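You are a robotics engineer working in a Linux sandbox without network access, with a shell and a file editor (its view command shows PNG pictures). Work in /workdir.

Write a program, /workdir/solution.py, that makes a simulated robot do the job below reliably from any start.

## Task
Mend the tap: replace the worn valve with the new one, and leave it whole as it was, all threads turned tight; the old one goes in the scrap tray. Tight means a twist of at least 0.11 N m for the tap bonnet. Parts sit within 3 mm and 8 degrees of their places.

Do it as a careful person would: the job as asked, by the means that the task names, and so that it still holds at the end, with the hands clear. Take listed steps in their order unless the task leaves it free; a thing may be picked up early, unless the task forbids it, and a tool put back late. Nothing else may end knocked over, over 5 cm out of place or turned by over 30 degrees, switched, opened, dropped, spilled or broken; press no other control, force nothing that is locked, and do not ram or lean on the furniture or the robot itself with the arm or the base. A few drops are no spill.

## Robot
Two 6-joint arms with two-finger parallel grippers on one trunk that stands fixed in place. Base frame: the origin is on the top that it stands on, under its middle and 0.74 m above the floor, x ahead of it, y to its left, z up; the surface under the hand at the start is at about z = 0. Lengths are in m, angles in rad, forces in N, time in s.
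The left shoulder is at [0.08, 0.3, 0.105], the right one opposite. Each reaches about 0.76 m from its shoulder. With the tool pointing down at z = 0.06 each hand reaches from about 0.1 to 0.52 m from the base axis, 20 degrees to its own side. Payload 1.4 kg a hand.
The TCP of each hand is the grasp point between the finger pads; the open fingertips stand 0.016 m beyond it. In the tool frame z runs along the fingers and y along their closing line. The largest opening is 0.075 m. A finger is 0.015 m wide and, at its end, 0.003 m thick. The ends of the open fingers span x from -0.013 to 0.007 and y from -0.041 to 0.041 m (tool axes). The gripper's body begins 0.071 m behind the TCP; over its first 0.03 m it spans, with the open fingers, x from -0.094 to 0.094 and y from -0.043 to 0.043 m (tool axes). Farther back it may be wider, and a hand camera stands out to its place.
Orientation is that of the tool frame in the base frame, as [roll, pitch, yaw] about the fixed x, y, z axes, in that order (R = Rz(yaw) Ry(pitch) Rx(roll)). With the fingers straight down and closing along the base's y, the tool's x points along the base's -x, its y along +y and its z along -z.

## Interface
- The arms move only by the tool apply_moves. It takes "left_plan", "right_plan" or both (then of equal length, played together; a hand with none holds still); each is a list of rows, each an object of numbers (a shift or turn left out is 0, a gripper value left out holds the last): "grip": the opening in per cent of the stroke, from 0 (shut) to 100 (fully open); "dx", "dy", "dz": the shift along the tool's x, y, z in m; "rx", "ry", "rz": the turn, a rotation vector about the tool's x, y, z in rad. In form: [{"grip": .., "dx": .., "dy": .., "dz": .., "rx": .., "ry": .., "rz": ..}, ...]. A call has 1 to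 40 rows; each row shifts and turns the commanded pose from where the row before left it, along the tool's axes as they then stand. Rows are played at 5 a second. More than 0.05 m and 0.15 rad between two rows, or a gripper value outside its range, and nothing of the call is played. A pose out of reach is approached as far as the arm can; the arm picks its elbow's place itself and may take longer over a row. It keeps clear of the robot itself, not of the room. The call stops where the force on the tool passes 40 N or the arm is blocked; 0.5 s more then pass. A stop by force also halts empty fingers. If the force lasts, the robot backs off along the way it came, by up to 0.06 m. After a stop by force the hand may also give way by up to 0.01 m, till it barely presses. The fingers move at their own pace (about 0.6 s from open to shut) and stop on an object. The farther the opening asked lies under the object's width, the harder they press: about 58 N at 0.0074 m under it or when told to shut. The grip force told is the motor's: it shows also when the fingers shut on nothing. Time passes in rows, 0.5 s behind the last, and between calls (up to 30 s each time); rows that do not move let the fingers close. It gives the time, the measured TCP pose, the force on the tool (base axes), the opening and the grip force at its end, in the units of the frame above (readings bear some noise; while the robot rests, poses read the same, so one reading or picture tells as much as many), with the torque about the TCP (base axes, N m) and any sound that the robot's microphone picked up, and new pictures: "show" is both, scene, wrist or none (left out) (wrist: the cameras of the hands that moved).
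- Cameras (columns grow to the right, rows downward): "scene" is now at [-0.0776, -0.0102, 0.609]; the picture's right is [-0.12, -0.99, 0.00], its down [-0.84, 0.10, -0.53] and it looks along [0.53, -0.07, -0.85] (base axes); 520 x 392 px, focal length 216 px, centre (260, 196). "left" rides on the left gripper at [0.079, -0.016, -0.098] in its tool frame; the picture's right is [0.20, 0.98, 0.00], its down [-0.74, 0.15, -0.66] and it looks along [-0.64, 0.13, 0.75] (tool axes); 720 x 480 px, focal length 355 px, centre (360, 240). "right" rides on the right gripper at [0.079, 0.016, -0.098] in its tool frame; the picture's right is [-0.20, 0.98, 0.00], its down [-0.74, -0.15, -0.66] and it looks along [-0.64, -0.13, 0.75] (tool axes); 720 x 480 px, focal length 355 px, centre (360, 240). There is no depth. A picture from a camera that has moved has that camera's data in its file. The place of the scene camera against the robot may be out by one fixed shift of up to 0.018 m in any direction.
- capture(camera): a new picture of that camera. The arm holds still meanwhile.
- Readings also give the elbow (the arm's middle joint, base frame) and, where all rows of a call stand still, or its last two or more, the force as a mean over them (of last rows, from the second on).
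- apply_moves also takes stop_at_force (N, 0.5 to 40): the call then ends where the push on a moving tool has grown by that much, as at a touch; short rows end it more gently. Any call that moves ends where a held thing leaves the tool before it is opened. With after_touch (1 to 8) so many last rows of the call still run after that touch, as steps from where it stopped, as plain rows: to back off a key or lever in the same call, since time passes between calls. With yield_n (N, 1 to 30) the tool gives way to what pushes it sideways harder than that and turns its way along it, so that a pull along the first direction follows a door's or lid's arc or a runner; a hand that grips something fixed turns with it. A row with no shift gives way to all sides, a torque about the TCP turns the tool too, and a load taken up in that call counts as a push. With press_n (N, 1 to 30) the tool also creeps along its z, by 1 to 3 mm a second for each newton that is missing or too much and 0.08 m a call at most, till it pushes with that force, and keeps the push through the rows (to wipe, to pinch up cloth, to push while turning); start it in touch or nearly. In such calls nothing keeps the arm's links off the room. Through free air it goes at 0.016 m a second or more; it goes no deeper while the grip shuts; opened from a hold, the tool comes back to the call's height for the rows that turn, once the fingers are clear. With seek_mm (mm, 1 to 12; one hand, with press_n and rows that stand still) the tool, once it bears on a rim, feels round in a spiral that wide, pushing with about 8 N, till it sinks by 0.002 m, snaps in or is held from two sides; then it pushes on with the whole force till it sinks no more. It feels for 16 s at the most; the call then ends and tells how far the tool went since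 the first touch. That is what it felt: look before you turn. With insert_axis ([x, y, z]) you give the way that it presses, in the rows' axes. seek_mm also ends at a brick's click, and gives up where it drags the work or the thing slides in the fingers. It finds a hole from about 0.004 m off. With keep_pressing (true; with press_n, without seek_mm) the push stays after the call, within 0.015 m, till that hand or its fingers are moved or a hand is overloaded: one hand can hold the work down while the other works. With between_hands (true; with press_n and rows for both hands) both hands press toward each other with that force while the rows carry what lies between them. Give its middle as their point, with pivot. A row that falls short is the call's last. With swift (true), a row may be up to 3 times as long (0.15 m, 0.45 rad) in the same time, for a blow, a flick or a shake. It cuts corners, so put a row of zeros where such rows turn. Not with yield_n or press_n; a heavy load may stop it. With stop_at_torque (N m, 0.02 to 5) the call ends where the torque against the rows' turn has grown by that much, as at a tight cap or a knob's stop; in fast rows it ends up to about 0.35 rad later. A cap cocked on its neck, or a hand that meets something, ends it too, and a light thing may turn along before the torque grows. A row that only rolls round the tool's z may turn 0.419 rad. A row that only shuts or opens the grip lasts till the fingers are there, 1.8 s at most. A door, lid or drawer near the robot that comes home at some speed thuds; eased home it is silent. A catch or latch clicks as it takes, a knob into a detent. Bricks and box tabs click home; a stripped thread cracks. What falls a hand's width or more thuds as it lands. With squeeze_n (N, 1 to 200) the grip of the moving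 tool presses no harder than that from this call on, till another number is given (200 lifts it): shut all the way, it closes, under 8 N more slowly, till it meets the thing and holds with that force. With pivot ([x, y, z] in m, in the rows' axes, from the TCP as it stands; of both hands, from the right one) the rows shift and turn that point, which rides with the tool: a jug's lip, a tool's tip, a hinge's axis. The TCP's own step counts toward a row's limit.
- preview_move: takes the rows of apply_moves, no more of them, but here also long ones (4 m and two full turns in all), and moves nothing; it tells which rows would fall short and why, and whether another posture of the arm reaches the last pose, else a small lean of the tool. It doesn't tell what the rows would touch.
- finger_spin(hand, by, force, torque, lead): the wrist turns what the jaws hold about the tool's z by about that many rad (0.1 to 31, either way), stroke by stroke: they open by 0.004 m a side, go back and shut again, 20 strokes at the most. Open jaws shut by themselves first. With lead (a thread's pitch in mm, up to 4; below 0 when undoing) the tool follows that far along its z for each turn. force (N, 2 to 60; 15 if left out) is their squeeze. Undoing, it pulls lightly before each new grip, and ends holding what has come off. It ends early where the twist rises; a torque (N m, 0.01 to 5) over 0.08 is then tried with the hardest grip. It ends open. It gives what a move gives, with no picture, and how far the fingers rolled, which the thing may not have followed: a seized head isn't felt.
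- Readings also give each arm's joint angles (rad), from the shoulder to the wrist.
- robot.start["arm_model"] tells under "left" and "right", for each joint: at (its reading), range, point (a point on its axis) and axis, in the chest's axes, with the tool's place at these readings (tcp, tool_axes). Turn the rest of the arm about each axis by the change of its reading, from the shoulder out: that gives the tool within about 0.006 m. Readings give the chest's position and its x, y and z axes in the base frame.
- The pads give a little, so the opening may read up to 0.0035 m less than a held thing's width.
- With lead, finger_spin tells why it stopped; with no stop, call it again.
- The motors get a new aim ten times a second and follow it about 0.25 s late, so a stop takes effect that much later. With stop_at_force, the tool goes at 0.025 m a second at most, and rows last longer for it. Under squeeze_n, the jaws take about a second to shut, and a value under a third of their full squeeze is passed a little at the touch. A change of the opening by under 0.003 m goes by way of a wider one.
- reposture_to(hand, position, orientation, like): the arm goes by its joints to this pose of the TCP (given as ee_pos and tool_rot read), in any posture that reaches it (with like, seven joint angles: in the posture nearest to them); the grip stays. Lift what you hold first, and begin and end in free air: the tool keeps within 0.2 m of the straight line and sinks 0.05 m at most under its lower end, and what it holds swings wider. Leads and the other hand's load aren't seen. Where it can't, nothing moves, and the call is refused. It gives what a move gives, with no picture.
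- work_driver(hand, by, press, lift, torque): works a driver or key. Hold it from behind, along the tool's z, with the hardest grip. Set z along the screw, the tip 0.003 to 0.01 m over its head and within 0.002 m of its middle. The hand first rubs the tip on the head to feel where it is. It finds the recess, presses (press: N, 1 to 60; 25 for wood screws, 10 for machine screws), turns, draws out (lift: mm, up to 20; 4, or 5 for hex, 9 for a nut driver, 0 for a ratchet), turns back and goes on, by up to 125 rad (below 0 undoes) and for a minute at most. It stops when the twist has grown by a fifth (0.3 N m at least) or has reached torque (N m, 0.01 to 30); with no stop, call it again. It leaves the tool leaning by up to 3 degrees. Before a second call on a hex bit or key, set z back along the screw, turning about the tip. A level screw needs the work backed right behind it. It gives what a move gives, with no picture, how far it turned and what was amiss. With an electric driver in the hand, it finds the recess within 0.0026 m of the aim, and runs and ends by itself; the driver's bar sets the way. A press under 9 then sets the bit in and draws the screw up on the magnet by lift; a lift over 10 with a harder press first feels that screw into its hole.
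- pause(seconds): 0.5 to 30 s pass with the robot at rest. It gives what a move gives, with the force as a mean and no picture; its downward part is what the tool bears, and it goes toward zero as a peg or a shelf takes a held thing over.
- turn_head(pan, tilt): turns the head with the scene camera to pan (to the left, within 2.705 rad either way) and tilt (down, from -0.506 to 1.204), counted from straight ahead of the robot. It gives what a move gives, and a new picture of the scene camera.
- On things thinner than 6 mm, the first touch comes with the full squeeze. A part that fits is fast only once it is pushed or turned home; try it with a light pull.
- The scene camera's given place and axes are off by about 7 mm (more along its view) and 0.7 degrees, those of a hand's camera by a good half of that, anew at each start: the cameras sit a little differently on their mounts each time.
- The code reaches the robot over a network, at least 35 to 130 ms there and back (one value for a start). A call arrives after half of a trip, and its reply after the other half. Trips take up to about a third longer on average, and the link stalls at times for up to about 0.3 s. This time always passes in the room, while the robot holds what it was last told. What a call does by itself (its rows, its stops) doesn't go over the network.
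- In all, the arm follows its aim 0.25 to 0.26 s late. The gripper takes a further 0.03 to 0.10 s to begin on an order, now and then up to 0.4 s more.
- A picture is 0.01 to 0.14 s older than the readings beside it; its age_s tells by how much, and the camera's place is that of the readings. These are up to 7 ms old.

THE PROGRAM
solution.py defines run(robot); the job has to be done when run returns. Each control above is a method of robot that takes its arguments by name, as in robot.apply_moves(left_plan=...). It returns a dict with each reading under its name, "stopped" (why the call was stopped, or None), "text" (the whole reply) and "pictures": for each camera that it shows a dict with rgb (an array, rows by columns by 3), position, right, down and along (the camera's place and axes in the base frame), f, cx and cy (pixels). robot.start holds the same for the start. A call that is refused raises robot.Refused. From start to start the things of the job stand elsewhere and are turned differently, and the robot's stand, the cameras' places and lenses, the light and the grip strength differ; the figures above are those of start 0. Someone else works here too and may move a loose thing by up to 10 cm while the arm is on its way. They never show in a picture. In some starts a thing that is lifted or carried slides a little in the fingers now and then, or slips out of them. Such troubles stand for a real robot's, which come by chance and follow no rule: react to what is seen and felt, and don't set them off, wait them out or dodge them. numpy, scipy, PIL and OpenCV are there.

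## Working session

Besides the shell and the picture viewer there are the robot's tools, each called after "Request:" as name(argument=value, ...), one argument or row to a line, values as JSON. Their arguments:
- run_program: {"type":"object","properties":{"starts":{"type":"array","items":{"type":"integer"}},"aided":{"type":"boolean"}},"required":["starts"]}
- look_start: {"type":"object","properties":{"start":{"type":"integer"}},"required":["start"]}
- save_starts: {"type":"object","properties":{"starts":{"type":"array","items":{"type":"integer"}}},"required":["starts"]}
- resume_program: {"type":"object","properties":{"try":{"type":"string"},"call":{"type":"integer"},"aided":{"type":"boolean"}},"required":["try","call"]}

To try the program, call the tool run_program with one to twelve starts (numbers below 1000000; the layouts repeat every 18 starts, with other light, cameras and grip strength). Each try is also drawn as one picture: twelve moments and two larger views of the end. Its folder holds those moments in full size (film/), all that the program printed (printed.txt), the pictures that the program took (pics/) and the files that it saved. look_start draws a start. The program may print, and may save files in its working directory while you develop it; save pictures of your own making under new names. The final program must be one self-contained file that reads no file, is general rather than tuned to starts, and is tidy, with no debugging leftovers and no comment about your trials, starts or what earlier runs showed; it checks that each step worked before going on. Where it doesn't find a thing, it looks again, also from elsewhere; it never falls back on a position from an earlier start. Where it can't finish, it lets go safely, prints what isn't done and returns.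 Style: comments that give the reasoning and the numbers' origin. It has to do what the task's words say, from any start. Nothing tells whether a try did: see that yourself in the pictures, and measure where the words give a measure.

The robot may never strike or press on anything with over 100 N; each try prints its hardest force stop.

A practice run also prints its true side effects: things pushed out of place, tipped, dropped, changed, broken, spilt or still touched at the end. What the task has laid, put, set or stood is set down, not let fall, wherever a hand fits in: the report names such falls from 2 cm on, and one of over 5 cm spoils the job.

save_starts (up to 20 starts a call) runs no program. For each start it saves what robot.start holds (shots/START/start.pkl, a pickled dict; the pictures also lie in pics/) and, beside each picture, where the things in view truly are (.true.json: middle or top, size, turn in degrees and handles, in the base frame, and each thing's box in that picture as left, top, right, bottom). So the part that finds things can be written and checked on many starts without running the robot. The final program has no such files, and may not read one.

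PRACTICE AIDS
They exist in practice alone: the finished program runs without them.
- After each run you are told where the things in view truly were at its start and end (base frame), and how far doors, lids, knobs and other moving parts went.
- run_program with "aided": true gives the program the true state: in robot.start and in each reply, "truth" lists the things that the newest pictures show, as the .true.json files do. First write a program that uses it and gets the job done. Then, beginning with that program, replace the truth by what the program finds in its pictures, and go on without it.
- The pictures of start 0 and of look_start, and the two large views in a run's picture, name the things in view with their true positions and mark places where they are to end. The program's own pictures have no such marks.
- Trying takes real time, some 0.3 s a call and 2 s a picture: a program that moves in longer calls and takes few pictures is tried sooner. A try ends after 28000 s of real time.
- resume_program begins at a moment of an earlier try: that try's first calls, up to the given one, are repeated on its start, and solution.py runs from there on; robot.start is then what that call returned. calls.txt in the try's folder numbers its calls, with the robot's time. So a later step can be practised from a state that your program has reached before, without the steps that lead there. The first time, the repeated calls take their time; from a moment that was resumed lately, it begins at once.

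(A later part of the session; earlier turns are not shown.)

```bash
cd /workdir; wc -l src/*.py dev/tail.py; cat src/00_head.py src/10_arm.py
```

```text
   96 src/00_head.py
  203 src/10_arm.py
   86 src/20_shape.py
  125 src/25_models.py
  202 src/30_view.py
  246 src/40_eyes.py
   54 src/50_bench.py
  124 src/60_hand.py
  380 src/70_job.py
   89 dev/tail.py
 1605 total
"""Mend the dispenser tap: swap its worn valve for the new one."""
from contextlib import suppress
from functools import cached_property

import cv2
import numpy as np
from scipy.ndimage import gaussian_filter1d
from scipy.spatial import ConvexHull

MM = 1e-3
UP = np.array([0.0, 0.0, 1.0])


class Trouble(Exception):
    """A step did not work; the text says which."""


# ---------------------------------------------------------------- poses

def rot(v):
    """The rotation matrix of a rotation vector."""
    return cv2.Rodrigues(np.asarray(v, float))[0]


def rotvec(R):
    """The rotation vector of a matrix that turns by less than half a turn."""
    w = np.array([R[2, 1] - R[1, 2], R[0, 2] - R[2, 0], R[1, 0] - R[0, 1]]) / 2
    size = np.linalg.norm(w)
    return w * np.arctan2(size, (np.trace(R) - 1) / 2) / max(size, 1e-12)


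def pose(p=(0, 0, 0), R=np.eye(3)):
    T = np.eye(4)
    T[:3, :3], T[:3, 3] = R, p
    return T


def upright(p, yaw=0.0):
    return pose(p, rot(UP * yaw))


def inv(T):
    return pose(-T[:3, 3] @ T[:3, :3], T[:3, :3].T)


def carried(T, points):
    return np.asarray(points) @ T[:3, :3].T + T[:3, 3]


def nudged(T, d):
    """T shifted by d[:3] and turned about its own origin by d[3:]."""
    return pose(T[:3, 3] + d[:3], rot(d[3:]) @ T[:3, :3])


def gap(A, B):
    """The nudge that takes A to B."""
    return np.r_[B[:3, 3] - A[:3, 3], rotvec(B[:3, :3] @ A[:3, :3].T)]


def raised(T, height):
    return pose(T[:3, 3] + UP * height, T[:3, :3])


def wrap(angle):
    return (angle + np.pi) % (2 * np.pi) - np.pi


def tool_at(p, yaw, pitch=0.0):
    """Fingers down, the camera behind them as seen along yaw; pitch swings them forward."""
    return pose(p, rot(UP * yaw) @ rot([0, -pitch, 0]) @ np.diag([-1.0, 1.0, -1.0]))


def yaw_of(tool):
    return np.arctan2(-tool[0, 1], tool[1, 1])


def damped(J, miss, damping):
    """The least-squares step that makes up a miss."""
    return np.linalg.solve(J.T @ J + damping * np.eye(J.shape[1]), J.T @ miss)


def grid(*axes):
    return np.stack(np.meshgrid(*axes, indexing="ij"), -1).reshape(-1, len(axes))


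def spread(sideways, height, tilt, yaw=0.001):
    """The covariance of a pose from its errors in mm and rad."""
    return np.diag(np.r_[np.array([sideways, sideways, height]) * MM, tilt, tilt, yaw] ** 2)


def frame_of(picture):
    """A camera's pose as told; the told axes are rounded, so they are squared up."""
    u, _, v = np.linalg.svd(np.array([picture[k] for k in ("right", "down", "along")]).T)
    return pose(picture["position"], u @ v)


# ---------------------------------------------------------------- the arm

JOINTS = [0, 1, 3, 4, 5, 6]  # the third of the seven readings is a dummy
# Friction keeps each joint about this far behind its aim (rad). The first
# figure includes that joint's gear play, which its motor does not read.
LAG = np.array([8.0, 8.0, 8.0, 6.0, 5.0, 3.0]) * 1e-3
PLAY = 2.5e-3
STROKE = 75 * MM
# What the pictures have to teach, as slices of one vector: the joints' zero
# errors, the arm's shift on the bench, the camera's seat, the tap's place.
ZEROS, SHIFT, SEAT, TAP = slice(0, 6), slice(6, 9), slice(9, 15), slice(15, 17)


class Arm:
    """The right arm. Poses going in and out are true ones, over a bench at z = 0."""

    def __init__(self, robot):
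        self.robot = robot
        start = robot.start
        model, chest = start["arm_model"]["right"], np.array(start["chest position"])
        self.home = np.array(model["at"])[JOINTS]
        self.limits = np.array(model["range"])[JOINTS]
        self.points = np.array(model["point"])[JOINTS] + chest
        self.axes = np.array(model["axis"])[JOINTS]
        self.axes /= np.linalg.norm(self.axes, axis=1)[:, None]
        u, _, v = np.linalg.svd(np.array(model["tool_axes"]).T)
        self.tcp = pose(np.array(model["tcp"]) + chest, u @ v)
        self.q = np.array(start["right_joint angles"])[JOINTS]
        self.heard = ""
        self.read(start)
        self.aim = self.q.copy()
        self.mount = inv(self.fk(self.q)[0]) @ frame_of(start["pictures"]["right"])
        # The brief gives 2 to 6 degrees but only some millimetres at the
        # fingertips, so the shift is expected to cancel most of the zero errors.
        errors = np.r_[[0.04] * 6, [0.007] * 3, [0.004] * 3, [0.007] * 3, [0.02] * 2]
        mix = np.eye(17)
        mix[SHIFT, ZEROS] = -self.fk(self.ik(tool_at([0.25, -0.2, 0.1], 0.5), self.q))[1][:3]
        self.state, self.cov = np.zeros(17), mix @ np.diag(errors ** 2) @ mix.T

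    def fk(self, q):
        """The tool's pose and Jacobian in the maker's model."""
        R, t = np.eye(3), np.zeros(3)
        points, axes = np.empty((6, 3)), np.empty((6, 3))
        for i in range(6):
            points[i], axes[i] = R @ self.points[i] + t, R @ self.axes[i]
            R = R @ rot(self.axes[i] * (q[i] - self.home[i]))
            t = points[i] - R @ self.points[i]
        T = pose(t, R) @ self.tcp
        return T, np.vstack([np.cross(axes, T[:3, 3] - points).T, axes.T])

    def ik(self, T, q, stop=np.inf):
        """Newton's steps from q. Where the wrist would bend beyond stop, the tool leans instead."""
        for _ in range(40):
            now, J = self.fk(q)
            miss = gap(now, T)
            step = damped(J, miss, 1e-6)
            if q[3] + step[3] > stop:
                miss -= J[:, 3] * (stop - q[3])
                J[:3, 3] = 0
                step = damped(J, miss, 1e-6)
                step[3] = stop - q[3]
            size = np.abs(step).max()
            q = q + step * 0.4 / max(size, 0.4)
            if size < 1e-5:
                break
        return q

    def read(self, reply):
        """Joints are worked out from the pose reading, which has more digits than theirs."""
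        roll, pitch, yaw = reply["right_tool_rot"]
        R = rot([0, 0, yaw]) @ rot([0, pitch, 0]) @ rot([roll, 0, 0])
        q = self.ik(pose(reply["right_ee_pos"], R), np.array(reply["right_joint angles"])[JOINTS])
        q[0] = np.clip(self.q[0], q[0] - PLAY, q[0] + PLAY)
        self.reply, self.q, self.width = reply, q, reply["right_width"]
        self.heard += str(reply.get("heard", ""))

    def tool(self, state=None):
        state = self.state if state is None else state
        return pose(state[SHIFT]) @ self.fk(self.q + state[ZEROS])[0]

    def seat(self, state=None):
        """The camera's pose in the tool's frame."""
        return nudged(self.mount, (self.state if state is None else state)[SEAT])

    def bearing(self, p):
        """The direction of a point from the arm's foot."""
        return np.arctan2(p[1] - self.points[0, 1], p[0] - self.points[0, 0])

    def solve(self, T, q=None, lean=False):
        """The joints for a true pose. High up, the wrist cannot point straight down: lean allows for that."""
        if q is None:
            bearing = self.bearing(T[:3, 3])
            q = np.array([bearing, 0.2, 1.8, 1.1, 1.57, wrap(bearing - yaw_of(T))])
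        zeros = self.state[ZEROS]
        stop = self.limits[3, 1] + zeros[3] - 0.025 if lean else np.inf
        return self.ik(pose(-self.state[SHIFT]) @ T, q + zeros, stop) - zeros

    def room(self, q):
        """How far the nearest joint is from its stop."""
        return min((q - self.limits[:, 0]).min(), (self.limits[:, 1] - q).min())

    def rows(self, aims):
        """Rows from the present aim through these joint aims."""
        rows, before = [], self.fk(self.aim)[0]
        for q in aims:
            after = self.fk(q)[0]
            step = inv(before) @ after
            rows.append(dict(zip(("dx", "dy", "dz", "rx", "ry", "rz"),
                                 np.r_[step[:3, 3], rotvec(step[:3, :3])].tolist())))
            before = after
        return rows

    def split(self, before, after):
        """Joint aims up to after, close enough for a row each (0.05 m, 0.15 rad)."""
        d = gap(self.fk(before)[0], self.fk(after)[0])
        if np.linalg.norm(d[:3]) < 0.048 and np.linalg.norm(d[3:]) < 0.147:
            return [after]
        return self.split(before, (before + after) / 2) + self.split((before + after) / 2, after)

    def play(self, aims, opening=None, **options):
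        """Run through joint aims, 40 rows to a call."""
        path = [q for before, after in zip([self.aim] + aims, aims) for q in self.split(before, after)]
        for first in range(0, len(path), 40):
            aims = path[first:first + 40]
            rows = self.rows(aims)
            if opening is not None:
                rows[0]["grip"] = min(100.0, 100 * opening / STROKE)
            try:
                self.read(self.robot.apply_moves(right_plan=rows, **options))
            except self.robot.Refused as refusal:
                raise Trouble(f"a move was refused: {refusal}") from refusal
            self.aim = aims[-1]
            if self.reply["stopped"] or "out of reach" in self.reply["text"]:
                self.aim = self.q.copy()
                raise Trouble(f"a move ended early: {self.reply['stopped'] or 'out of reach'}")

    def follow(self, poses, opening=None, free=True, **options):
        """One row per pose; each joint's aim leads by its lag on the side it moves to."""
        q, lead, aims = self.q, self.aim - self.q, []
        for T in poses:
            after = self.solve(T, q, lean=True)
            step = after - q
            lead = np.clip(lead + np.sign(step) * np.maximum(np.abs(step) - 0.001, 0) * 4, -LAG, LAG)
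            aims.append(np.clip(after + lead, self.limits[:, 0] + 0.005, self.limits[:, 1] - 0.005))
            q = after
        self.play(aims, opening, **options)
        if free:
            # The robot's own aim cannot be read and drifts from this one. In
            # free air the lead has to be the expected one, which sets it right.
            self.aim = self.aim - np.clip((self.aim - self.q - lead) / 2, -0.004, 0.004)

    def move(self, T, pace=20 * MM, **options):
        """Go straight to T, at so much a row."""
        now = self.tool()
        d = gap(now, T)
        n = int(max(np.linalg.norm(d[:3]) / pace, np.linalg.norm(d[3:]) / 0.12)) + 1
        self.follow([nudged(now, d * k / n) for k in range(1, n + 1)], **options)

    def trim(self, T, within=0.8 * MM, tip=(0, 0, 0)):
        """Bring a point of the tool to where it is in pose T, to within so much sideways.

        The joints stick and slip in jumps of 3 to 7 mrad, up to 1.5 mm each.
        So only three are used, the shoulder for the height and two of the
        wrist for the rest, and each is urged on a little until it has gone.
        """
        used = [1, 3, 4]
        for _ in range(14):
            tool, J = self.tool(), self.fk(self.q + self.state[ZEROS])[1]
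            J = (J[:3] + np.cross(J[3:].T, tool[:3, :3] @ tip).T)[:, used]
            miss = carried(T, tip) - carried(tool, tip)
            need = damped(J, miss, 4e-4)
            urged = np.abs(need) * np.linalg.norm(J, axis=0) > [1.2 * MM, within, within]
            if not urged.any():
                return
            way, size = np.sign(need), np.minimum(np.abs(need), 0.008)
            lead = (self.aim - self.q)[used]
            more = way * np.minimum(np.maximum(way * lead + np.maximum(size, 0.0025), 0.003 + size), 0.03)
            aim = self.aim.copy()
            aim[used] = self.q[used] + np.where(urged, more, lead)
            self.play([np.clip(aim, *self.limits.T)])

    def dip(self, depth):
        """Sink by the shoulder alone. At the tap's height that goes straight down, without sideways jumps."""
        turn = -depth / self.fk(self.q)[1][2, 1]
        aims = [self.aim.copy() for _ in range(3)]
        for k, aim in enumerate(aims):
            aim[1] = self.q[1] + np.sign(turn) * LAG[1] + turn * (k + 1) / 3
        self.play(aims)

    def relax(self, opening=None, **options):
        """Aim at where the arm is, so that it stays there when the fingers move."""
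        self.play([self.q.copy()] * (1 if opening is None else 3), opening, **options)

    def grip(self, opening, **options):
        self.play([self.aim, self.aim], opening, **options)

    def learn(self, G, d, prior, after):
        """Kalman update from a fit that moved G @ state by d and narrowed prior to after."""
        K = self.cov @ G.T @ np.linalg.inv(prior)
        self.state = self.state + K @ d
        self.cov = self.cov - K @ (prior - after) @ K.T
```

```bash
cd /workdir; cat src/50_bench.py src/60_hand.py
```

```text
class Bench:
    """What the head's camera tells about the bench: roughly, but all at once."""

    def __init__(self, picture):
        self.view = View(picture, frame_of(picture))
        self.leaflet = self.find_leaflet()

    def find_leaflet(self):
        """The leaflet's pose, from the nearest long edge where the grey bench turns to paper."""
        view, best = self.view, (0.0, None)
        along = np.c_[np.zeros(60), np.linspace(-0.15, 0.15, 60), np.zeros(60)]
        light = view.log.mean(2)
        for x in np.arange(0.25, 0.62, 0.002):
            for yaw in np.radians(np.arange(-30, 31, 1.5)):
                T = upright([x, -0.13, 0], yaw)
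                near, far = (view.sample(light, carried(T, along + [d, 0, 0])) for d in (-0.004, 0.004))
                share = np.clip((far - near) / 0.15, -1, 1).mean()
                if share > best[0]:
                    best = (share, T)
            if best[0] > 0.6 and x > best[1][0, 3] + 0.01:
                return best[1]
        return best[1]

    def shift(self, error):
        """Take in how far from the head's guess the hand found the tap: up to 30 mm, if it is the same thing."""
        if np.linalg.norm(error[:2]) < 0.045:
            self.view.camera[:2, 3] += error[:2]
            self.leaflet[:2, 3] += error[:2]

    def on_top(self, points):
        """Which points lie in front of the leaflet."""
        return carried(inv(self.leaflet), points)[..., 0] < 0

    def levers(self, foot):
        """Where blue things stand at the lever's height, the nearest to a foot first."""
        view = self.view
        spots = [view.on_level(blob, 0.126).mean(0) for blob in view.blobs(view.blue(), 25)]
        return sorted(spots, key=lambda p: np.linalg.norm((p - foot)[:2]))

    def free(self, points):
        """For points of the bench, how far the plain top reaches all round."""
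        view, cell = self.view, 2 * MM
        xs, ys = np.arange(0, 0.5, cell), np.arange(-0.45, 0.15, cell)
        cells = grid(xs, ys, [0.0])
        smooth = view.sample(view.slope, cells, 1.0) < PLAIN
        smooth = (smooth & self.on_top(cells)).reshape(len(xs), len(ys))
        plain = np.zeros(smooth.shape, np.uint8)
        columns, rows = view.blobs(smooth, 1)[0].T
        plain[rows, columns] = 1
        room = cv2.distanceTransform(np.pad(plain, 1), cv2.DIST_L2, 5)[1:-1, 1:-1] * cell
        i, j = np.round((points[:, :2] - [xs[0], ys[0]]) / cell).astype(int).T
        return room[i, j]


# ---------------------------------------------------------------- handling

# The fingertips, or the foot of a held part, pass 10 mm over the tap from here.
CRUISE = 0.16
OFF_CENTRE = -1.5 * MM  # the middle of the pads along the tool's x
SQUEEZE = 38  # N; on the bonnet's 18 mm radius the pads then pass on over 0.6 N m


class Hand:
    """Moves the hand, clear of all that is known to be on the bench."""

    def __init__(self, arm, eyes):
        self.arm, self.eyes = arm, eyes
        self.leaflet = leaflet_shape()

    def obstacles(self, but=None):
        eyes = self.eyes
        return [(thing.shape, thing.place) for thing in eyes.on_bench() if thing is not but] + [
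            (eyes.tap_shape(eyes.stack), eyes.tap()), (self.leaflet, eyes.bench.leaflet)]

    def clearance(self, T, opening, obstacles):
        """The hand's least distance from obstacles, on its way straight down to T."""
        points = carried(T, hand_points(opening))
        if points[:, 2].min() < 1.5 * MM:
            return -1.0
        points = np.vstack([points + UP * h for h in (0, 0.02, 0.04, 0.07)])
        return min(shape.distance(carried(inv(place), points)) for shape, place in obstacles)

    def route(self, T, height=CRUISE):
        """Up, across and over T; round the arm's own foot, and without a turn past the wrist's stop."""
        arm = self.arm
        ends = [pose([*end[:2, 3], max(height, end[2, 3])], end[:3, :3]) for end in (arm.tool(), T)]
        foot = np.r_[arm.points[0, :2], 0]
        radii = [np.linalg.norm((end[:3, 3] - foot)[:2]) for end in ends]
        yaws = [arm.bearing(end[:3, 3]) + wrap(yaw_of(end) - arm.bearing(end[:3, 3])) for end in ends]
        leans = [rotvec(tool_at([0, 0, 0], yaw)[:3, :3].T @ end[:3, :3]) for yaw, end in zip(yaws, ends)]
        rise = int(np.ceil((ends[0][2, 3] - arm.tool()[2, 3]) / 0.02))
        poses = [nudged(arm.tool(), gap(arm.tool(), ends[0]) * k / rise) for k in range(1, rise + 1)]
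        n = int(max(np.linalg.norm(gap(*ends)[:3]) / 0.025, abs(yaws[1] - yaws[0]) / 0.13)) + 1
        for s in np.arange(1, n + 1) / n:
            p, yaw, lean = ((1 - s) * a + s * b for a, b in ([end[:3, 3] for end in ends], yaws, leans))
            out = (p - foot) * [1, 1, 0]
            p = p + out * max(min(*radii, 0.17) / np.linalg.norm(out) - 1, 0)
            poses.append(tool_at(p, yaw) @ pose(R=rot(lean)))
        return poses

    def travel(self, T, opening=None, height=CRUISE):
        self.arm.follow(self.route(T, height), opening)

    def reaches(self, T):
        """Ask the robot whether the way to T keeps clear of its own body."""
        arm = self.arm
        route = self.route(T)
        poses = route[2::3] + [route[-1], nudged(T, gap(T, route[-1]) / 2), T]
        reply = arm.robot.preview_move(right_plan=arm.rows([arm.solve(way, lean=True) for way in poses]))
        return "fall short" not in reply["text"]

    def choose(self, options, opening, but=None, least=4 * MM):
        """The best of (cost, tool pose) options: more clearance counts, up to 15 mm."""
        arm, obstacles, ranked = self.arm, self.obstacles(but), []
        for cost, T in options:
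            if abs(wrap(yaw_of(T) - arm.bearing(T[:3, 3]))) < 1.95 and arm.room(arm.solve(T)) > 0.03:
                clear = self.clearance(T, opening, obstacles)
                if clear > least:
                    ranked.append((cost - min(clear, 15 * MM) / (5 * MM), T))
        ranked.sort(key=lambda option: option[0])
        return next((T for _, T in ranked[:30] if self.reaches(T)), None)

    def in_sight(self, T, part, place):
        """The share of a part's edges that other things leave open to the camera at T."""
        eye = (T @ self.arm.seat())[:3, 3]
        points = carried(place, part.shape.points)
        hidden = np.zeros(len(points), bool)
        for shape, where in self.obstacles(part):
            hidden |= shape.hides(carried(inv(where), points), carried(inv(where), eye))
        return 1 - hidden.mean()

    @staticmethod
    def grasp(part, yaw, pitch=0.0):
        """The tool's pose on an upright part, in the part's frame."""
        return tool_at(UP * part.hold, yaw, pitch) @ pose([-OFF_CENTRE, 0, 0])

    def holds(self, part):
        return abs(self.arm.width - part.width) < 3 * MM

    def close_on(self, part, place):
        """Shut the fingers on a part that is at this place."""
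        arm = self.arm
        arm.relax(0, squeeze_n=SQUEEZE)
        if not self.holds(part):
            arm.grip(0)
        if not self.holds(part):
            raise Trouble(f"the fingers missed the {part.name}")
        part.in_hand = part.gripped = inv(arm.tool()) @ place
        part.in_hand[1, 3] = 0
        part.place, self.eyes.held = None, part

    def look(self):
        """A picture with a part in hand, which must still be there."""
        part = self.eyes.held
        if not self.holds(part):
            raise Trouble(f"the {part.name} has left the fingers")
        return self.eyes.look()

    def let_go(self, part):
        self.arm.relax()
        self.arm.grip(part.opening)
        self.eyes.held = None

    def lower(self, T, beyond=5 * MM):
        """Come down onto T and aim so far beyond it; gives the height over T where the tool rests.

        The arm gives about 1 mm per newton. Going in stages, and ending where
        the tool lags, keeps the push on an obstacle under 8 N.
        """
        over = self.arm.tool()[2, 3] - T[2, 3]
        while True:
            aim = over - 7 * MM if over > 3 * MM else -beyond
            self.arm.move(raised(T, aim), pace=1.5 * MM, free=False)
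            over = self.arm.tool()[2, 3] - T[2, 3]
            if aim == -beyond or over > aim + 3.5 * MM:
                return over
```

```bash
cd /workdir; cat src/70_job.py; cat dev/tail.py
```

```text
# ---------------------------------------------------------------- the job

PITCH = 2 * MM      # of the bonnet's right-hand thread
THREAD = 6 * MM     # three turns
HALF_STROKE = 1.8   # the wrist rolls 2.06 rad either way
# The wrist's friction reads as 0.05 to 0.1 N m, so this is well over the 0.11 asked for.
TIGHT = 0.27
# Reach, bearing and roll of poses from which the hand's camera covers the whole bench.
LOOKOUTS = [(0.2, 0.9, 0), (0.28, 0.6, 0), (0.13, 1.2, -0.6), (0.28, 1.2, 0.6), (0.13, 0, 1.2),
            (0.28, 0.6, -0.6), (0.28, 1.2, 1.2), (0.2, 0, -1.2), (0.28, 0.9, -1.8), (0.28, 0.3, -1.2)]


class Job:
    def __init__(self, robot):
        self.robot, self.arm = robot, Arm(robot)
        valve = dict(seat=73, entry=95, slack=1.2, width=7.8, hold=43)
        self.worn = Part("worn valve", valve_shape(), **valve, tint=BROWN)
        self.valve = Part("new valve", valve_shape(), **valve)
        self.spring = Part("spring", spring_shape(), seat=89, entry=120, slack=1.6, width=13, hold=26, coiled=True)
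        self.bonnet = Part("bonnet", bonnet_shape(), seat=84, entry=95, slack=0.7, width=36, hold=20, rise=11)
        self.lever = Part("lever", lever_shape(), seat=111.5, entry=125.5, slack=1, width=28.2, hold=19,
                          rise=4, tint=BLUE, headings=24)
        self.tray = Thing("scrap tray", tray_shape())
        self.bench = Bench(robot.turn_head(pan=-0.45, tilt=1.1)["pictures"]["scene"])
        self.eyes = Eyes(self.arm, self.bench, [self.worn, self.spring, self.bonnet, self.lever],
                         [self.valve], self.tray)
        self.hand = Hand(self.arm, self.eyes)

    # -------------------------------------------------------- looking

    def over_tap(self, roll=0.0, height=CRUISE):
        p = self.eyes.tap()[:3, 3]
        return tool_at(p + UP * height, self.arm.bearing(p) + roll)

    def lookout(self, reach, bearing, roll):
        return upright(self.arm.points[0] * [1, 1, 0], bearing) @ tool_at([reach, 0, CRUISE], roll)

    def find_tap(self):
        """Find the tap by its blue lever: where the head saw one, else anywhere within reach."""
        arm, eyes, bench = self.arm, self.eyes, self.bench
        middle = np.array([-12 * MM, 0, 0])  # of the lever's blue patch, from the tap's axis
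        spots = bench.levers(arm.points[0])[:2] + [self.lookout(*at)[:3, 3] for at in LOOKOUTS[:5]]
        for spot in spots:
            # The arm may still be 15 mm out, so this first look is from higher up.
            self.hand.travel(tool_at([*(spot - middle)[:2], 0.19], arm.bearing(spot)), STROKE, 0.19)
            view = eyes.snap()
            eyes.see_fingers(view) or eyes.see_fingers(view, search=True)
            for blob in view.blobs(view.blue(), 600):
                blue = view.on_level(blob, 0.126).mean(0)
                arm.state[TAP] = (blue - middle)[:2]
                if eyes.see_tap(eyes.aimed(view), reach=30):
                    return spot - middle
        raise Trouble("the tap was not found")

    def survey(self):
        """Find everything. Seeing the tap from very different postures also calibrates the arm."""
        arm, eyes, bench = self.arm, self.eyes, self.bench
        eyes.see_fingers(eyes.aimed(View(self.robot.start["pictures"]["right"], None)), search=True)
        spot = self.find_tap()
        bearing, seen = arm.bearing(eyes.tap()[:3, 3]), 0
        for T in (self.over_tap(-1.2), self.lookout(0.13, bearing, 0), self.lookout(0.3, bearing + 0.6, -1.9),
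                  self.over_tap(0.3), self.over_tap(1.5)):
            self.hand.travel(T)
            view = eyes.snap()
            eyes.see_fingers(view)
            seen += eyes.see_tap(view, reach=12) or eyes.see_tap(view)
            if self.valve.place is None:
                eyes.find(view, self.valve)
        if seen < 3:
            raise Trouble("the tap was not seen well enough to work on it")
        bench.shift(eyes.tap()[:3, 3] - spot)
        eyes.find_tray(bench.view)
        for thing in (self.tray, self.valve):
            if thing.place is None:
                self.search(thing)

    def search(self, thing):
        """Look from one place after another, first from those that face where it last was."""
        if thing.place is not None:
            thing.last, thing.place = thing.place[:3, 3], None
        poses = [self.lookout(*at) for at in LOOKOUTS]
        if thing.last is not None:
            # The middle of the picture falls on the bench 0.12 m ahead of the fingers.
            poses.sort(key=lambda T: np.linalg.norm((carried(T, [-0.12, 0, 0]) - thing.last)[:2]))
        best = CLEAR + 0.05
        for T in poses:
            self.hand.travel(T, None if self.eyes.held else STROKE)
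            best = max(best, self.eyes.find(self.eyes.look(), thing, best))
            if best > SURE:
                break
        if thing.place is None:
            raise Trouble(f"the {thing.name} was not found")

    def see_on_tap(self, part):
        """Is the part on the tap? If so, it goes on the stack at the height where it is seen."""
        eyes = self.eyes
        if part in eyes.stack:
            eyes.unstack(part)
        for roll in (0.0, -1.0, 1.0):
            self.hand.travel(self.over_tap(roll), STROKE)
            level = eyes.see_on_tap(eyes.look(), part)
            if level is not None:
                part.level = level
                eyes.stack.append(part)
                return True
        return False

    # -------------------------------------------------------- on the bench

    def pick_up(self, part):
        """Come down on a loose part, looking on the way, for someone may move it."""
        arm, eyes, hand = self.arm, self.eyes, self.hand
        if part.place is None:
            self.search(part)
        options = []
        for yaw, pitch in grid([0, -0.35, 0.35, np.pi] if part is self.lever else np.arange(0, 2 * np.pi, 0.2),
                               [0, -0.25, 0.25]):
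            T = part.place @ hand.grasp(part, yaw, pitch)
            cost = 0.5 * abs(wrap(yaw_of(T) - arm.bearing(T[:3, 3]))) + 6 * abs(pitch)
            cost += 3 * abs(yaw) * (part is self.lever) - 3 * hand.in_sight(raised(T, 0.02), part, part.place)
            options.append((cost, T))
        T = hand.choose(options, part.opening, part)
        if T is None:
            raise Trouble(f"the {part.name} is out of reach")
        grasp = inv(part.place) @ T
        hand.travel(T, part.opening)
        for height, reach in ((75 * MM, 12), (30 * MM, 4), (0, 0)):
            arm.move(raised(part.place @ grasp, height), pace=12 * MM)
            view = eyes.look()
            if not eyes.see(view, part, reach):
                eyes.find(view, part) or self.search(part)
                raise Trouble(f"the {part.name} was not where it had been")
        arm.trim(part.place @ grasp)
        hand.close_on(part, part.place)
        arm.move(raised(arm.tool(), 20 * MM), pace=8 * MM)
        hand.look()

    def stand(self, part, spot, least):
        """The best tool pose for standing the held part on a spot, or None."""
        bearing, options = self.arm.bearing(spot), []
        for yaw in np.arange(0, 2 * np.pi, 0.3):
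            T = upright(spot, yaw) @ inv(part.in_hand)
            # The lever is to be taken again with its blade toward the arm.
            options.append((0.5 * abs(wrap((yaw if part is self.lever else yaw_of(T)) - bearing)), T))
        return self.hand.choose(options, part.opening, least=least)

    def set_down(self, part, T):
        """Lower the held part from over the tool pose T until it stands, and let go."""
        arm, eyes, hand = self.arm, self.eyes, self.hand
        arm.move(raised(T, 15 * MM), pace=15 * MM)
        view = hand.look()
        if part is self.worn and not eyes.see_tray(view):
            raise Trouble("the scrap tray is not where it had been")
        hand.lower(T, 7 * MM)
        place = arm.tool() @ part.in_hand
        hand.let_go(part)
        part.place = upright(place[:3, 3], np.arctan2(place[1, 0], place[0, 0]))
        part.cov = spread(2, 0.5, 0.02, 0.05)
        arm.move(raised(arm.tool(), 25 * MM), pace=8 * MM)
        return eyes.see(eyes.look(), part, 6)

    def park(self, part):
        """Stand the held part on bare bench, near the tap but a hand's room from everything."""
        arm, eyes, hand = self.arm, self.eyes, self.hand
        spots = grid(np.arange(0.1, 0.4, 0.01), np.arange(-0.33, 0.05, 0.01), [0.0])
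        reach = np.linalg.norm((spots - arm.points[0])[:, :2], axis=1)
        away = np.linalg.norm(spots - carried(eyes.tap(), [0.015, 0, 0]), axis=1)
        good = (self.bench.free(spots) > 0.03) & (reach > 0.17) & (reach < 0.38) & (away > 0.1)
        taken = [thing.place[:3, 3] for thing in eyes.on_bench()]
        for spot in spots[good][np.argsort(away[good])][::2]:
            if all(np.linalg.norm(spot - other) > 0.085 for other in taken):
                T = self.stand(part, spot, 12 * MM)
                if T is not None:
                    hand.travel(T)
                    if eyes.see_room(hand.look(), spot):
                        self.set_down(part, T)
                        return
                    taken.append(spot)
        raise Trouble(f"there is no room to set the {part.name} down")

    def scrap(self, part):
        """Stand the held part in the middle of the tray."""
        eyes, hand, tray = self.eyes, self.hand, self.tray
        for _ in range(3):
            T = None if tray.place is None else self.stand(part, carried(tray.place, UP * 4 * MM), 4 * MM)
            if T is not None:
                hand.travel(T)
                if eyes.see_tray(hand.look()):
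                    break
            self.search(tray)
        else:
            raise Trouble("the scrap tray is out of reach")
        if not self.set_down(part, T):
            self.search(part)
        if not self.scrapped(part):
            raise Trouble(f"the {part.name} is not in the tray")

    def scrapped(self, part):
        if part.place is None or self.tray.place is None:
            return False
        middle = carried(inv(self.tray.place) @ part.place, part.middle)
        return (np.abs(middle) < np.array([35, 47, 35]) * MM).all()

    # -------------------------------------------------------- at the tap

    def grip_on_tap(self, part, roll, height=CRUISE):
        """Grip the tap's top part where it sits."""
        arm, eyes, hand = self.arm, self.eyes, self.hand
        yaw = 0.0 if part is self.lever else arm.bearing(eyes.tap()[:3, 3]) + roll

        def goal(over=0.0):
            return raised(eyes.tap(), part.level + over) @ hand.grasp(part, yaw)
        hand.travel(goal(), part.opening, height)
        if height:
            arm.move(goal(10 * MM), pace=10 * MM)
            eyes.look()
            arm.move(goal(), pace=4 * MM)
        arm.trim(goal())
        hand.close_on(part, raised(eyes.tap(), part.level))

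    def turn_bonnet(self, angle, pace, push=0.0, **options):
        """Turn the held bonnet round the tap's axis, following the thread."""
        arm, axis, part = self.arm, self.eyes.tap(), self.bonnet
        T, n = inv(axis) @ raised(arm.tool(), -push), int(np.ceil(abs(angle) / pace))
        arm.follow([axis @ upright(UP * PITCH * a / (2 * np.pi), a) @ T for a in angle * np.arange(1, n + 1) / n],
                   free=False, **options)
        part.level = np.clip(part.level + PITCH * angle / (2 * np.pi), part.seat, part.seat + THREAD)

    def undo_bonnet(self):
        """Stroke by stroke, until the bonnet follows a light pull (6 mm of aim, about 8 N)."""
        arm, part = self.arm, self.bonnet
        for stroke in range(9):
            self.grip_on_tap(part, -HALF_STROKE, 0 if stroke else CRUISE)
            self.turn_bonnet(2 * HALF_STROKE, 0.14)
            if part.level > part.seat + THREAD - MM:
                T = arm.tool()
                arm.move(raised(T, 6 * MM), pace=2 * MM, free=False)
                if arm.tool()[2, 3] - T[2, 3] > 4 * MM:
                    return
            self.hand.let_go(part)
        raise Trouble("the bonnet does not come undone")

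    def take_off(self, part):
        arm, hand = self.arm, self.hand
        if part is self.bonnet:
            self.undo_bonnet()
        else:
            self.grip_on_tap(part, 0.0)
        arm.move(raised(arm.tool(), max(part.entry - part.level, 0) + 3 * MM), pace=3 * MM, free=False)
        self.eyes.unstack(part)
        hand.travel(arm.tool())
        hand.look()

    def lead_in(self, part, roll, level):
        """Bring the held part down into its place until it rests, with its foot at that level.

        A part that misses is lifted and tried a little aside, in a widening
        spiral; dragged over the rim it would tilt in the fingers.
        """
        arm, eyes, hand = self.arm, self.eyes, self.hand
        yaw = 0.0 if part is self.lever else arm.bearing(eyes.tap()[:3, 3]) + roll - yaw_of(inv(part.in_hand))

        def goal(level, aside=np.zeros(3)):
            return eyes.tap() @ upright(aside + UP * level, yaw) @ inv(part.in_hand)
        if arm.room(arm.solve(goal(level))) < 0.01:
            raise Trouble(f"the {part.name} is held awkwardly")
        hand.travel(goal(level))
        hand.look()
        for attempt in range(14):
            arm.move(goal(part.entry + 4 * MM), pace=4 * MM)
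            hand.look()
            aside = rot(UP * 2.4 * attempt)[:, 0] * 0.6 * part.slack * np.sqrt(max(attempt - 1, 0))
            arm.trim(goal(part.entry + 2 * MM, aside), 0.35 * MM, part.in_hand[:3, 3])
            arm.dip(arm.tool()[2, 3] - goal(part.entry - 3 * MM)[2, 3])
            if hand.lower(goal(level, aside)) < 2 * MM:
                part.level = level
                eyes.stack.append(part)
                return goal(level)
        raise Trouble(f"the {part.name} does not go into its place")

    def snap_on(self, part):
        """Press the lever home, in steps of about 5 N, until it is heard to snap."""
        self.arm.heard = ""
        T = self.lead_in(part, 0.0, part.seat + MM)
        for beyond in (10, 15, 20):
            self.hand.lower(T, beyond * MM)
            if "snap" in self.arm.heard:
                return
        raise Trouble("the lever does not snap on")

    def screw_on(self, part):
        """Turn the bonnet down under a light push: quickly at first, then feeling for the twist."""
        arm = self.arm
        self.lead_in(part, HALF_STROKE, part.seat + THREAD)
        for stroke in range(8):
            if stroke:
                self.hand.let_go(part)
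                self.grip_on_tap(part, HALF_STROKE, 0)
            left, push, twist = 2 * HALF_STROKE, 3 * MM, 0.0
            while left > 0.01:
                # The twist rises over the last 0.4 rad, and steeply at the very end.
                step = 1.2 if part.level > part.seat + 1.5 * MM else 0.15 if twist < 0.14 else 0.05
                self.turn_bonnet(-min(step, left), 0.14 if step > 1 else 0.075, push)
                left, push, twist = left - step, 0.0, arm.reply["right_ft_torque"][2]
                if twist > TIGHT:
                    return
        raise Trouble("the bonnet does not get tight")

    # -------------------------------------------------------- the steps

    def remove(self, part):
        if part in self.eyes.stack:
            self.take_off(part)
        elif part is self.worn and not self.scrapped(part):
            self.pick_up(part)
        else:
            return
        (self.scrap if part is self.worn else self.park)(part)

    def install(self, part):
        if part in self.eyes.stack:
            self.take_off(part)
        else:
            self.pick_up(part)
        if part is self.bonnet:
            self.screw_on(part)
        elif part is self.lever:
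            self.snap_on(part)
        else:
            self.lead_in(part, 0.0, part.seat)
        self.hand.let_go(part)
        if not self.see_on_tap(part) or part.level > part.seat + 3.5 * MM:
            raise Trouble(f"the {part.name} does not sit in its place")
        part.level = part.seat

    def free_hand(self, part):
        """After a trouble: leave the part where it is safe, on the tap or on the bench."""
        arm, eyes, hand = self.arm, self.eyes, self.hand
        if eyes.held and hand.holds(part) and part not in eyes.stack:
            self.park(part)
        elif eyes.held or arm.width < part.opening - 4 * MM:
            if part.place is None:
                part.last = arm.tool()[:3, 3]
            hand.let_go(part)
        hand.travel(arm.tool())

    def persist(self, step, part):
        """Do a step; after a trouble, see where the part has got to and begin the step anew."""
        for attempts_left in range(6, -1, -1):
            try:
                if attempts_left < 6:
                    self.free_hand(part)
                    if part.place is None and not self.see_on_tap(part):
                        self.search(part)
                return step(part)
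            except Trouble as trouble:
                if not attempts_left:
                    raise
                print(f"Trying again, since {trouble}.")

    def mend(self):
        steps = [(self.remove, part) for part in (self.lever, self.bonnet, self.spring, self.worn)]
        steps += [(self.install, part) for part in (self.valve, self.spring, self.bonnet, self.lever)]
        try:
            self.survey()
            while steps:
                self.persist(*steps[0])
                steps.pop(0)
            print("The tap is mended.")
        except Trouble as trouble:
            print(f"Stopped, since {trouble}. Not done:",
                  ", ".join(f"{step.__name__} the {part.name}" for step, part in steps))
        with suppress(Trouble):
            if steps:
                self.free_hand(steps[0][1])
            self.hand.travel(self.arm.tool(), height=0.22)


def run(robot):
    Job(robot).mend()


# ======================= dev tail =======================
import pickle as _pk, traceback as _tb, sys as _sys, functools as _ft, time as _time
np.set_printoptions(precision=1, suppress=True, linewidth=220)
LOG=[]; TXT=[]; NCALL=[0]; JOB=[None]; CHK={}
def say(*a): TXT.append(f'[{NCALL[0]}] '+' '.join(str(x) for x in a))
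class Spy:
    def __init__(s,r): s._r=r; s.start=r.start; s.Refused=r.Refused; s.truth={}
    def __getstate__(s): return {}
    def __getattr__(s,name):
        if name.startswith('_'): raise AttributeError(name)
        f=getattr(s._r,name)
        def call(**kw):
            o=f(**kw); NCALL[0]+=1
            if o.get('truth'): s.truth={t['name']:t for t in o['truth']}
            rec={k:v for k,v in o.items() if k not in('pictures',)}
            rec['pictures']={c:{k:(cv2.imencode('.png',np.asarray(v))[1].tobytes() if k=='rgb' else v) for k,v in p.items()} for c,p in (o.get('pictures') or {}).items()}
            j=JOB[0]; stk=[]; fr=_sys._getframe(1)
            while fr is not None and fr.f_code.co_name!='run':
                if fr.f_code.co_name not in('w','<genexpr>'): stk.append(fr.f_code.co_name)
                fr=fr.f_back
            info={'stack':stk[::-1]}
            if j is not None and hasattr(j,'eyes'):
                e=j.eyes; info.update(state=j.arm.state.copy(),q=j.arm.q.copy(),aim=j.arm.aim.copy(),width=j.arm.width,held=e.held and (e.held.name,e.held.in_hand.copy()),
                    places={t.name:t.place.copy() for t in e.on_bench()},parts=[p.name for p in e.stack])
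            LOG.append((name,kw,rec,info))
            extra=[l for l in o.get('text','').split('\n') if not l.startswith(('time_s','left_','right_','chest','head pan','right joints allow'))]
            if name!='preview_move' and name!='capture' and (o.get('stopped') or any(extra)): say('  !',name,'>'.join(stk[::-1][1:]),'|',o.get('stopped'),'|',' '.join(extra)[:300])
            return o
        return call
def _wrap(cls,name,before=None,after=None):
    f=getattr(cls,name)
    @_ft.wraps(f)
    def w(s,*a,**k):
        if before: before(s,*a,**k)
        r=f(s,*a,**k)
        if after: after(s,r,*a,**k)
        return r
    setattr(cls,name,w)
def _nm(a): return ' '.join(x.name for x in a if isinstance(x,Thing))
LAST=[None]
def _fit(s,r,*a,**k): LAST[0]=r
_wrap(View,'fit',after=_fit)
def _cal(s,r,v,shape,place,*a,**k):
    d,_,sh=LAST[0]
    if place==s.tap: d=gap(pose(UP*.1),nudged(np.eye(4),d)@pose(UP*.1))
    say('   cal','tap' if place==s.tap else 'fing',int(r),f'{sh:.2f}',d*1000)
_wrap(Eyes,'calibrate',after=_cal)
def _see(s,r,v,p,*a,**k): say('   see',p.name,int(r),f'{LAST[0][2]:.2f}',LAST[0][0]*1000,None if p.place is None else p.place[:3,3]*1000)
_wrap(Eyes,'see',after=_see)
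_wrap(Eyes,'find',after=lambda s,r,v,p,*a,**k: say('   find',p.name,'%.2f'%r,None if p.place is None else p.place[:3,3]*1000))
_N=[0]
_wrap(Arm,'trim',before=lambda *a,**k:_N.__setitem__(0,NCALL[0]),after=lambda s,r,T,w=0,tip=(0,0,0): say('   trim',NCALL[0]-_N[0],(carried(s.tool(),tip)-carried(T,tip))*1000,gap(T,s.tool())[3:]*1000))
def _foot(j): 
    p=j.eyes.held; return ((j.arm.tool()@p.in_hand)[:3,3]-j.eyes.tap()[:3,3]-UP*p.entry)*1000
_wrap(Arm,'dip',after=lambda s,r,*a: say('   dip',_foot(JOB[0])))
_wrap(Eyes,'see_held',after=lambda s,r,v: say('   held',int(r),f'{LAST[0][2]:.2f}',s.held.in_hand[:3,3]*1000,s.held.in_hand[:2,2]*1000))
_wrap(Hand,'lower',after=lambda s,r,T,*a,**k: say('   lower',gap(T,s.arm.tool())*1000,s.arm.reply['right_ft_force']))
_wrap(Hand,'close_on',after=lambda s,r,p,*a,**k: say('   close',p.name,s.arm.width,p.in_hand[:3,3]*1000))
_wrap(Eyes,'see_on_tap',after=lambda s,r,v,p: say('   on_tap',p.name,r and round((r-p.seat)*1000,1)))
_wrap(Eyes,'see_tray',after=lambda s,r,v: say('   tray',int(r)))
_wrap(Eyes,'see_room',after=lambda s,r,v,p: say('   room',int(r)))
_wrap(Job,'screw_on',after=lambda s,r,p: say('   twist',s.arm.reply['right_ft_torque'][2]))
_init=Trouble.__init__
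def _tr(s,*a): _init(s,*a); say('TROUBLE',*a)
Trouble.__init__=_tr
def _step(name):
    def before(s,*a,**k):
        say(name,_nm(a),'t=%.0f'%s.arm.reply['time_s'])
        if _sys._getframe(2).f_code.co_name=='mend': CHK[NCALL[0]]=(name,_nm(a),_pk.dumps(_state(s)))
    return before
def _state(j):
    a=j.arm; e=j.eyes
    return dict(arm={k:v for k,v in a.__dict__.items() if k not in('robot','reply')},stack=[p.name for p in e.stack],untouched=e.untouched,held=e.held and e.held.name,
        things={t.name:{k:v for k,v in t.__dict__.items() if k in('place','cov','in_hand','gripped','level','last')} for t in e.parts+[e.tray]})
for _n,_f in list(vars(Job).items()):
    if callable(_f) and _n not in('__init__','mend','over_tap','lookout','stand','turn_bonnet','scrapped','grip_on_tap','remove','install'): _wrap(Job,_n,before=_step(_n))
_wrap(Job,'__init__',before=lambda s,*a: JOB.__setitem__(0,s))
_run=run
def run(robot):
    spy=Spy(robot); t0=_time.process_time()
    try: _run(spy)
    except Exception:
        say(_tb.format_exc()); print(_tb.format_exc()[-600:])
    finally:
        say('cpu',round(_time.process_time()-t0),'pics',sum(len(l[2]['pictures']) for l in LOG))
        st={k:v for k,v in robot.start.items()}
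        _pk.dump(dict(start=st,log=LOG,chk=CHK),open('log.pkl','wb')); open('log.txt','w').write('\n'.join(TXT)+'\n')
```

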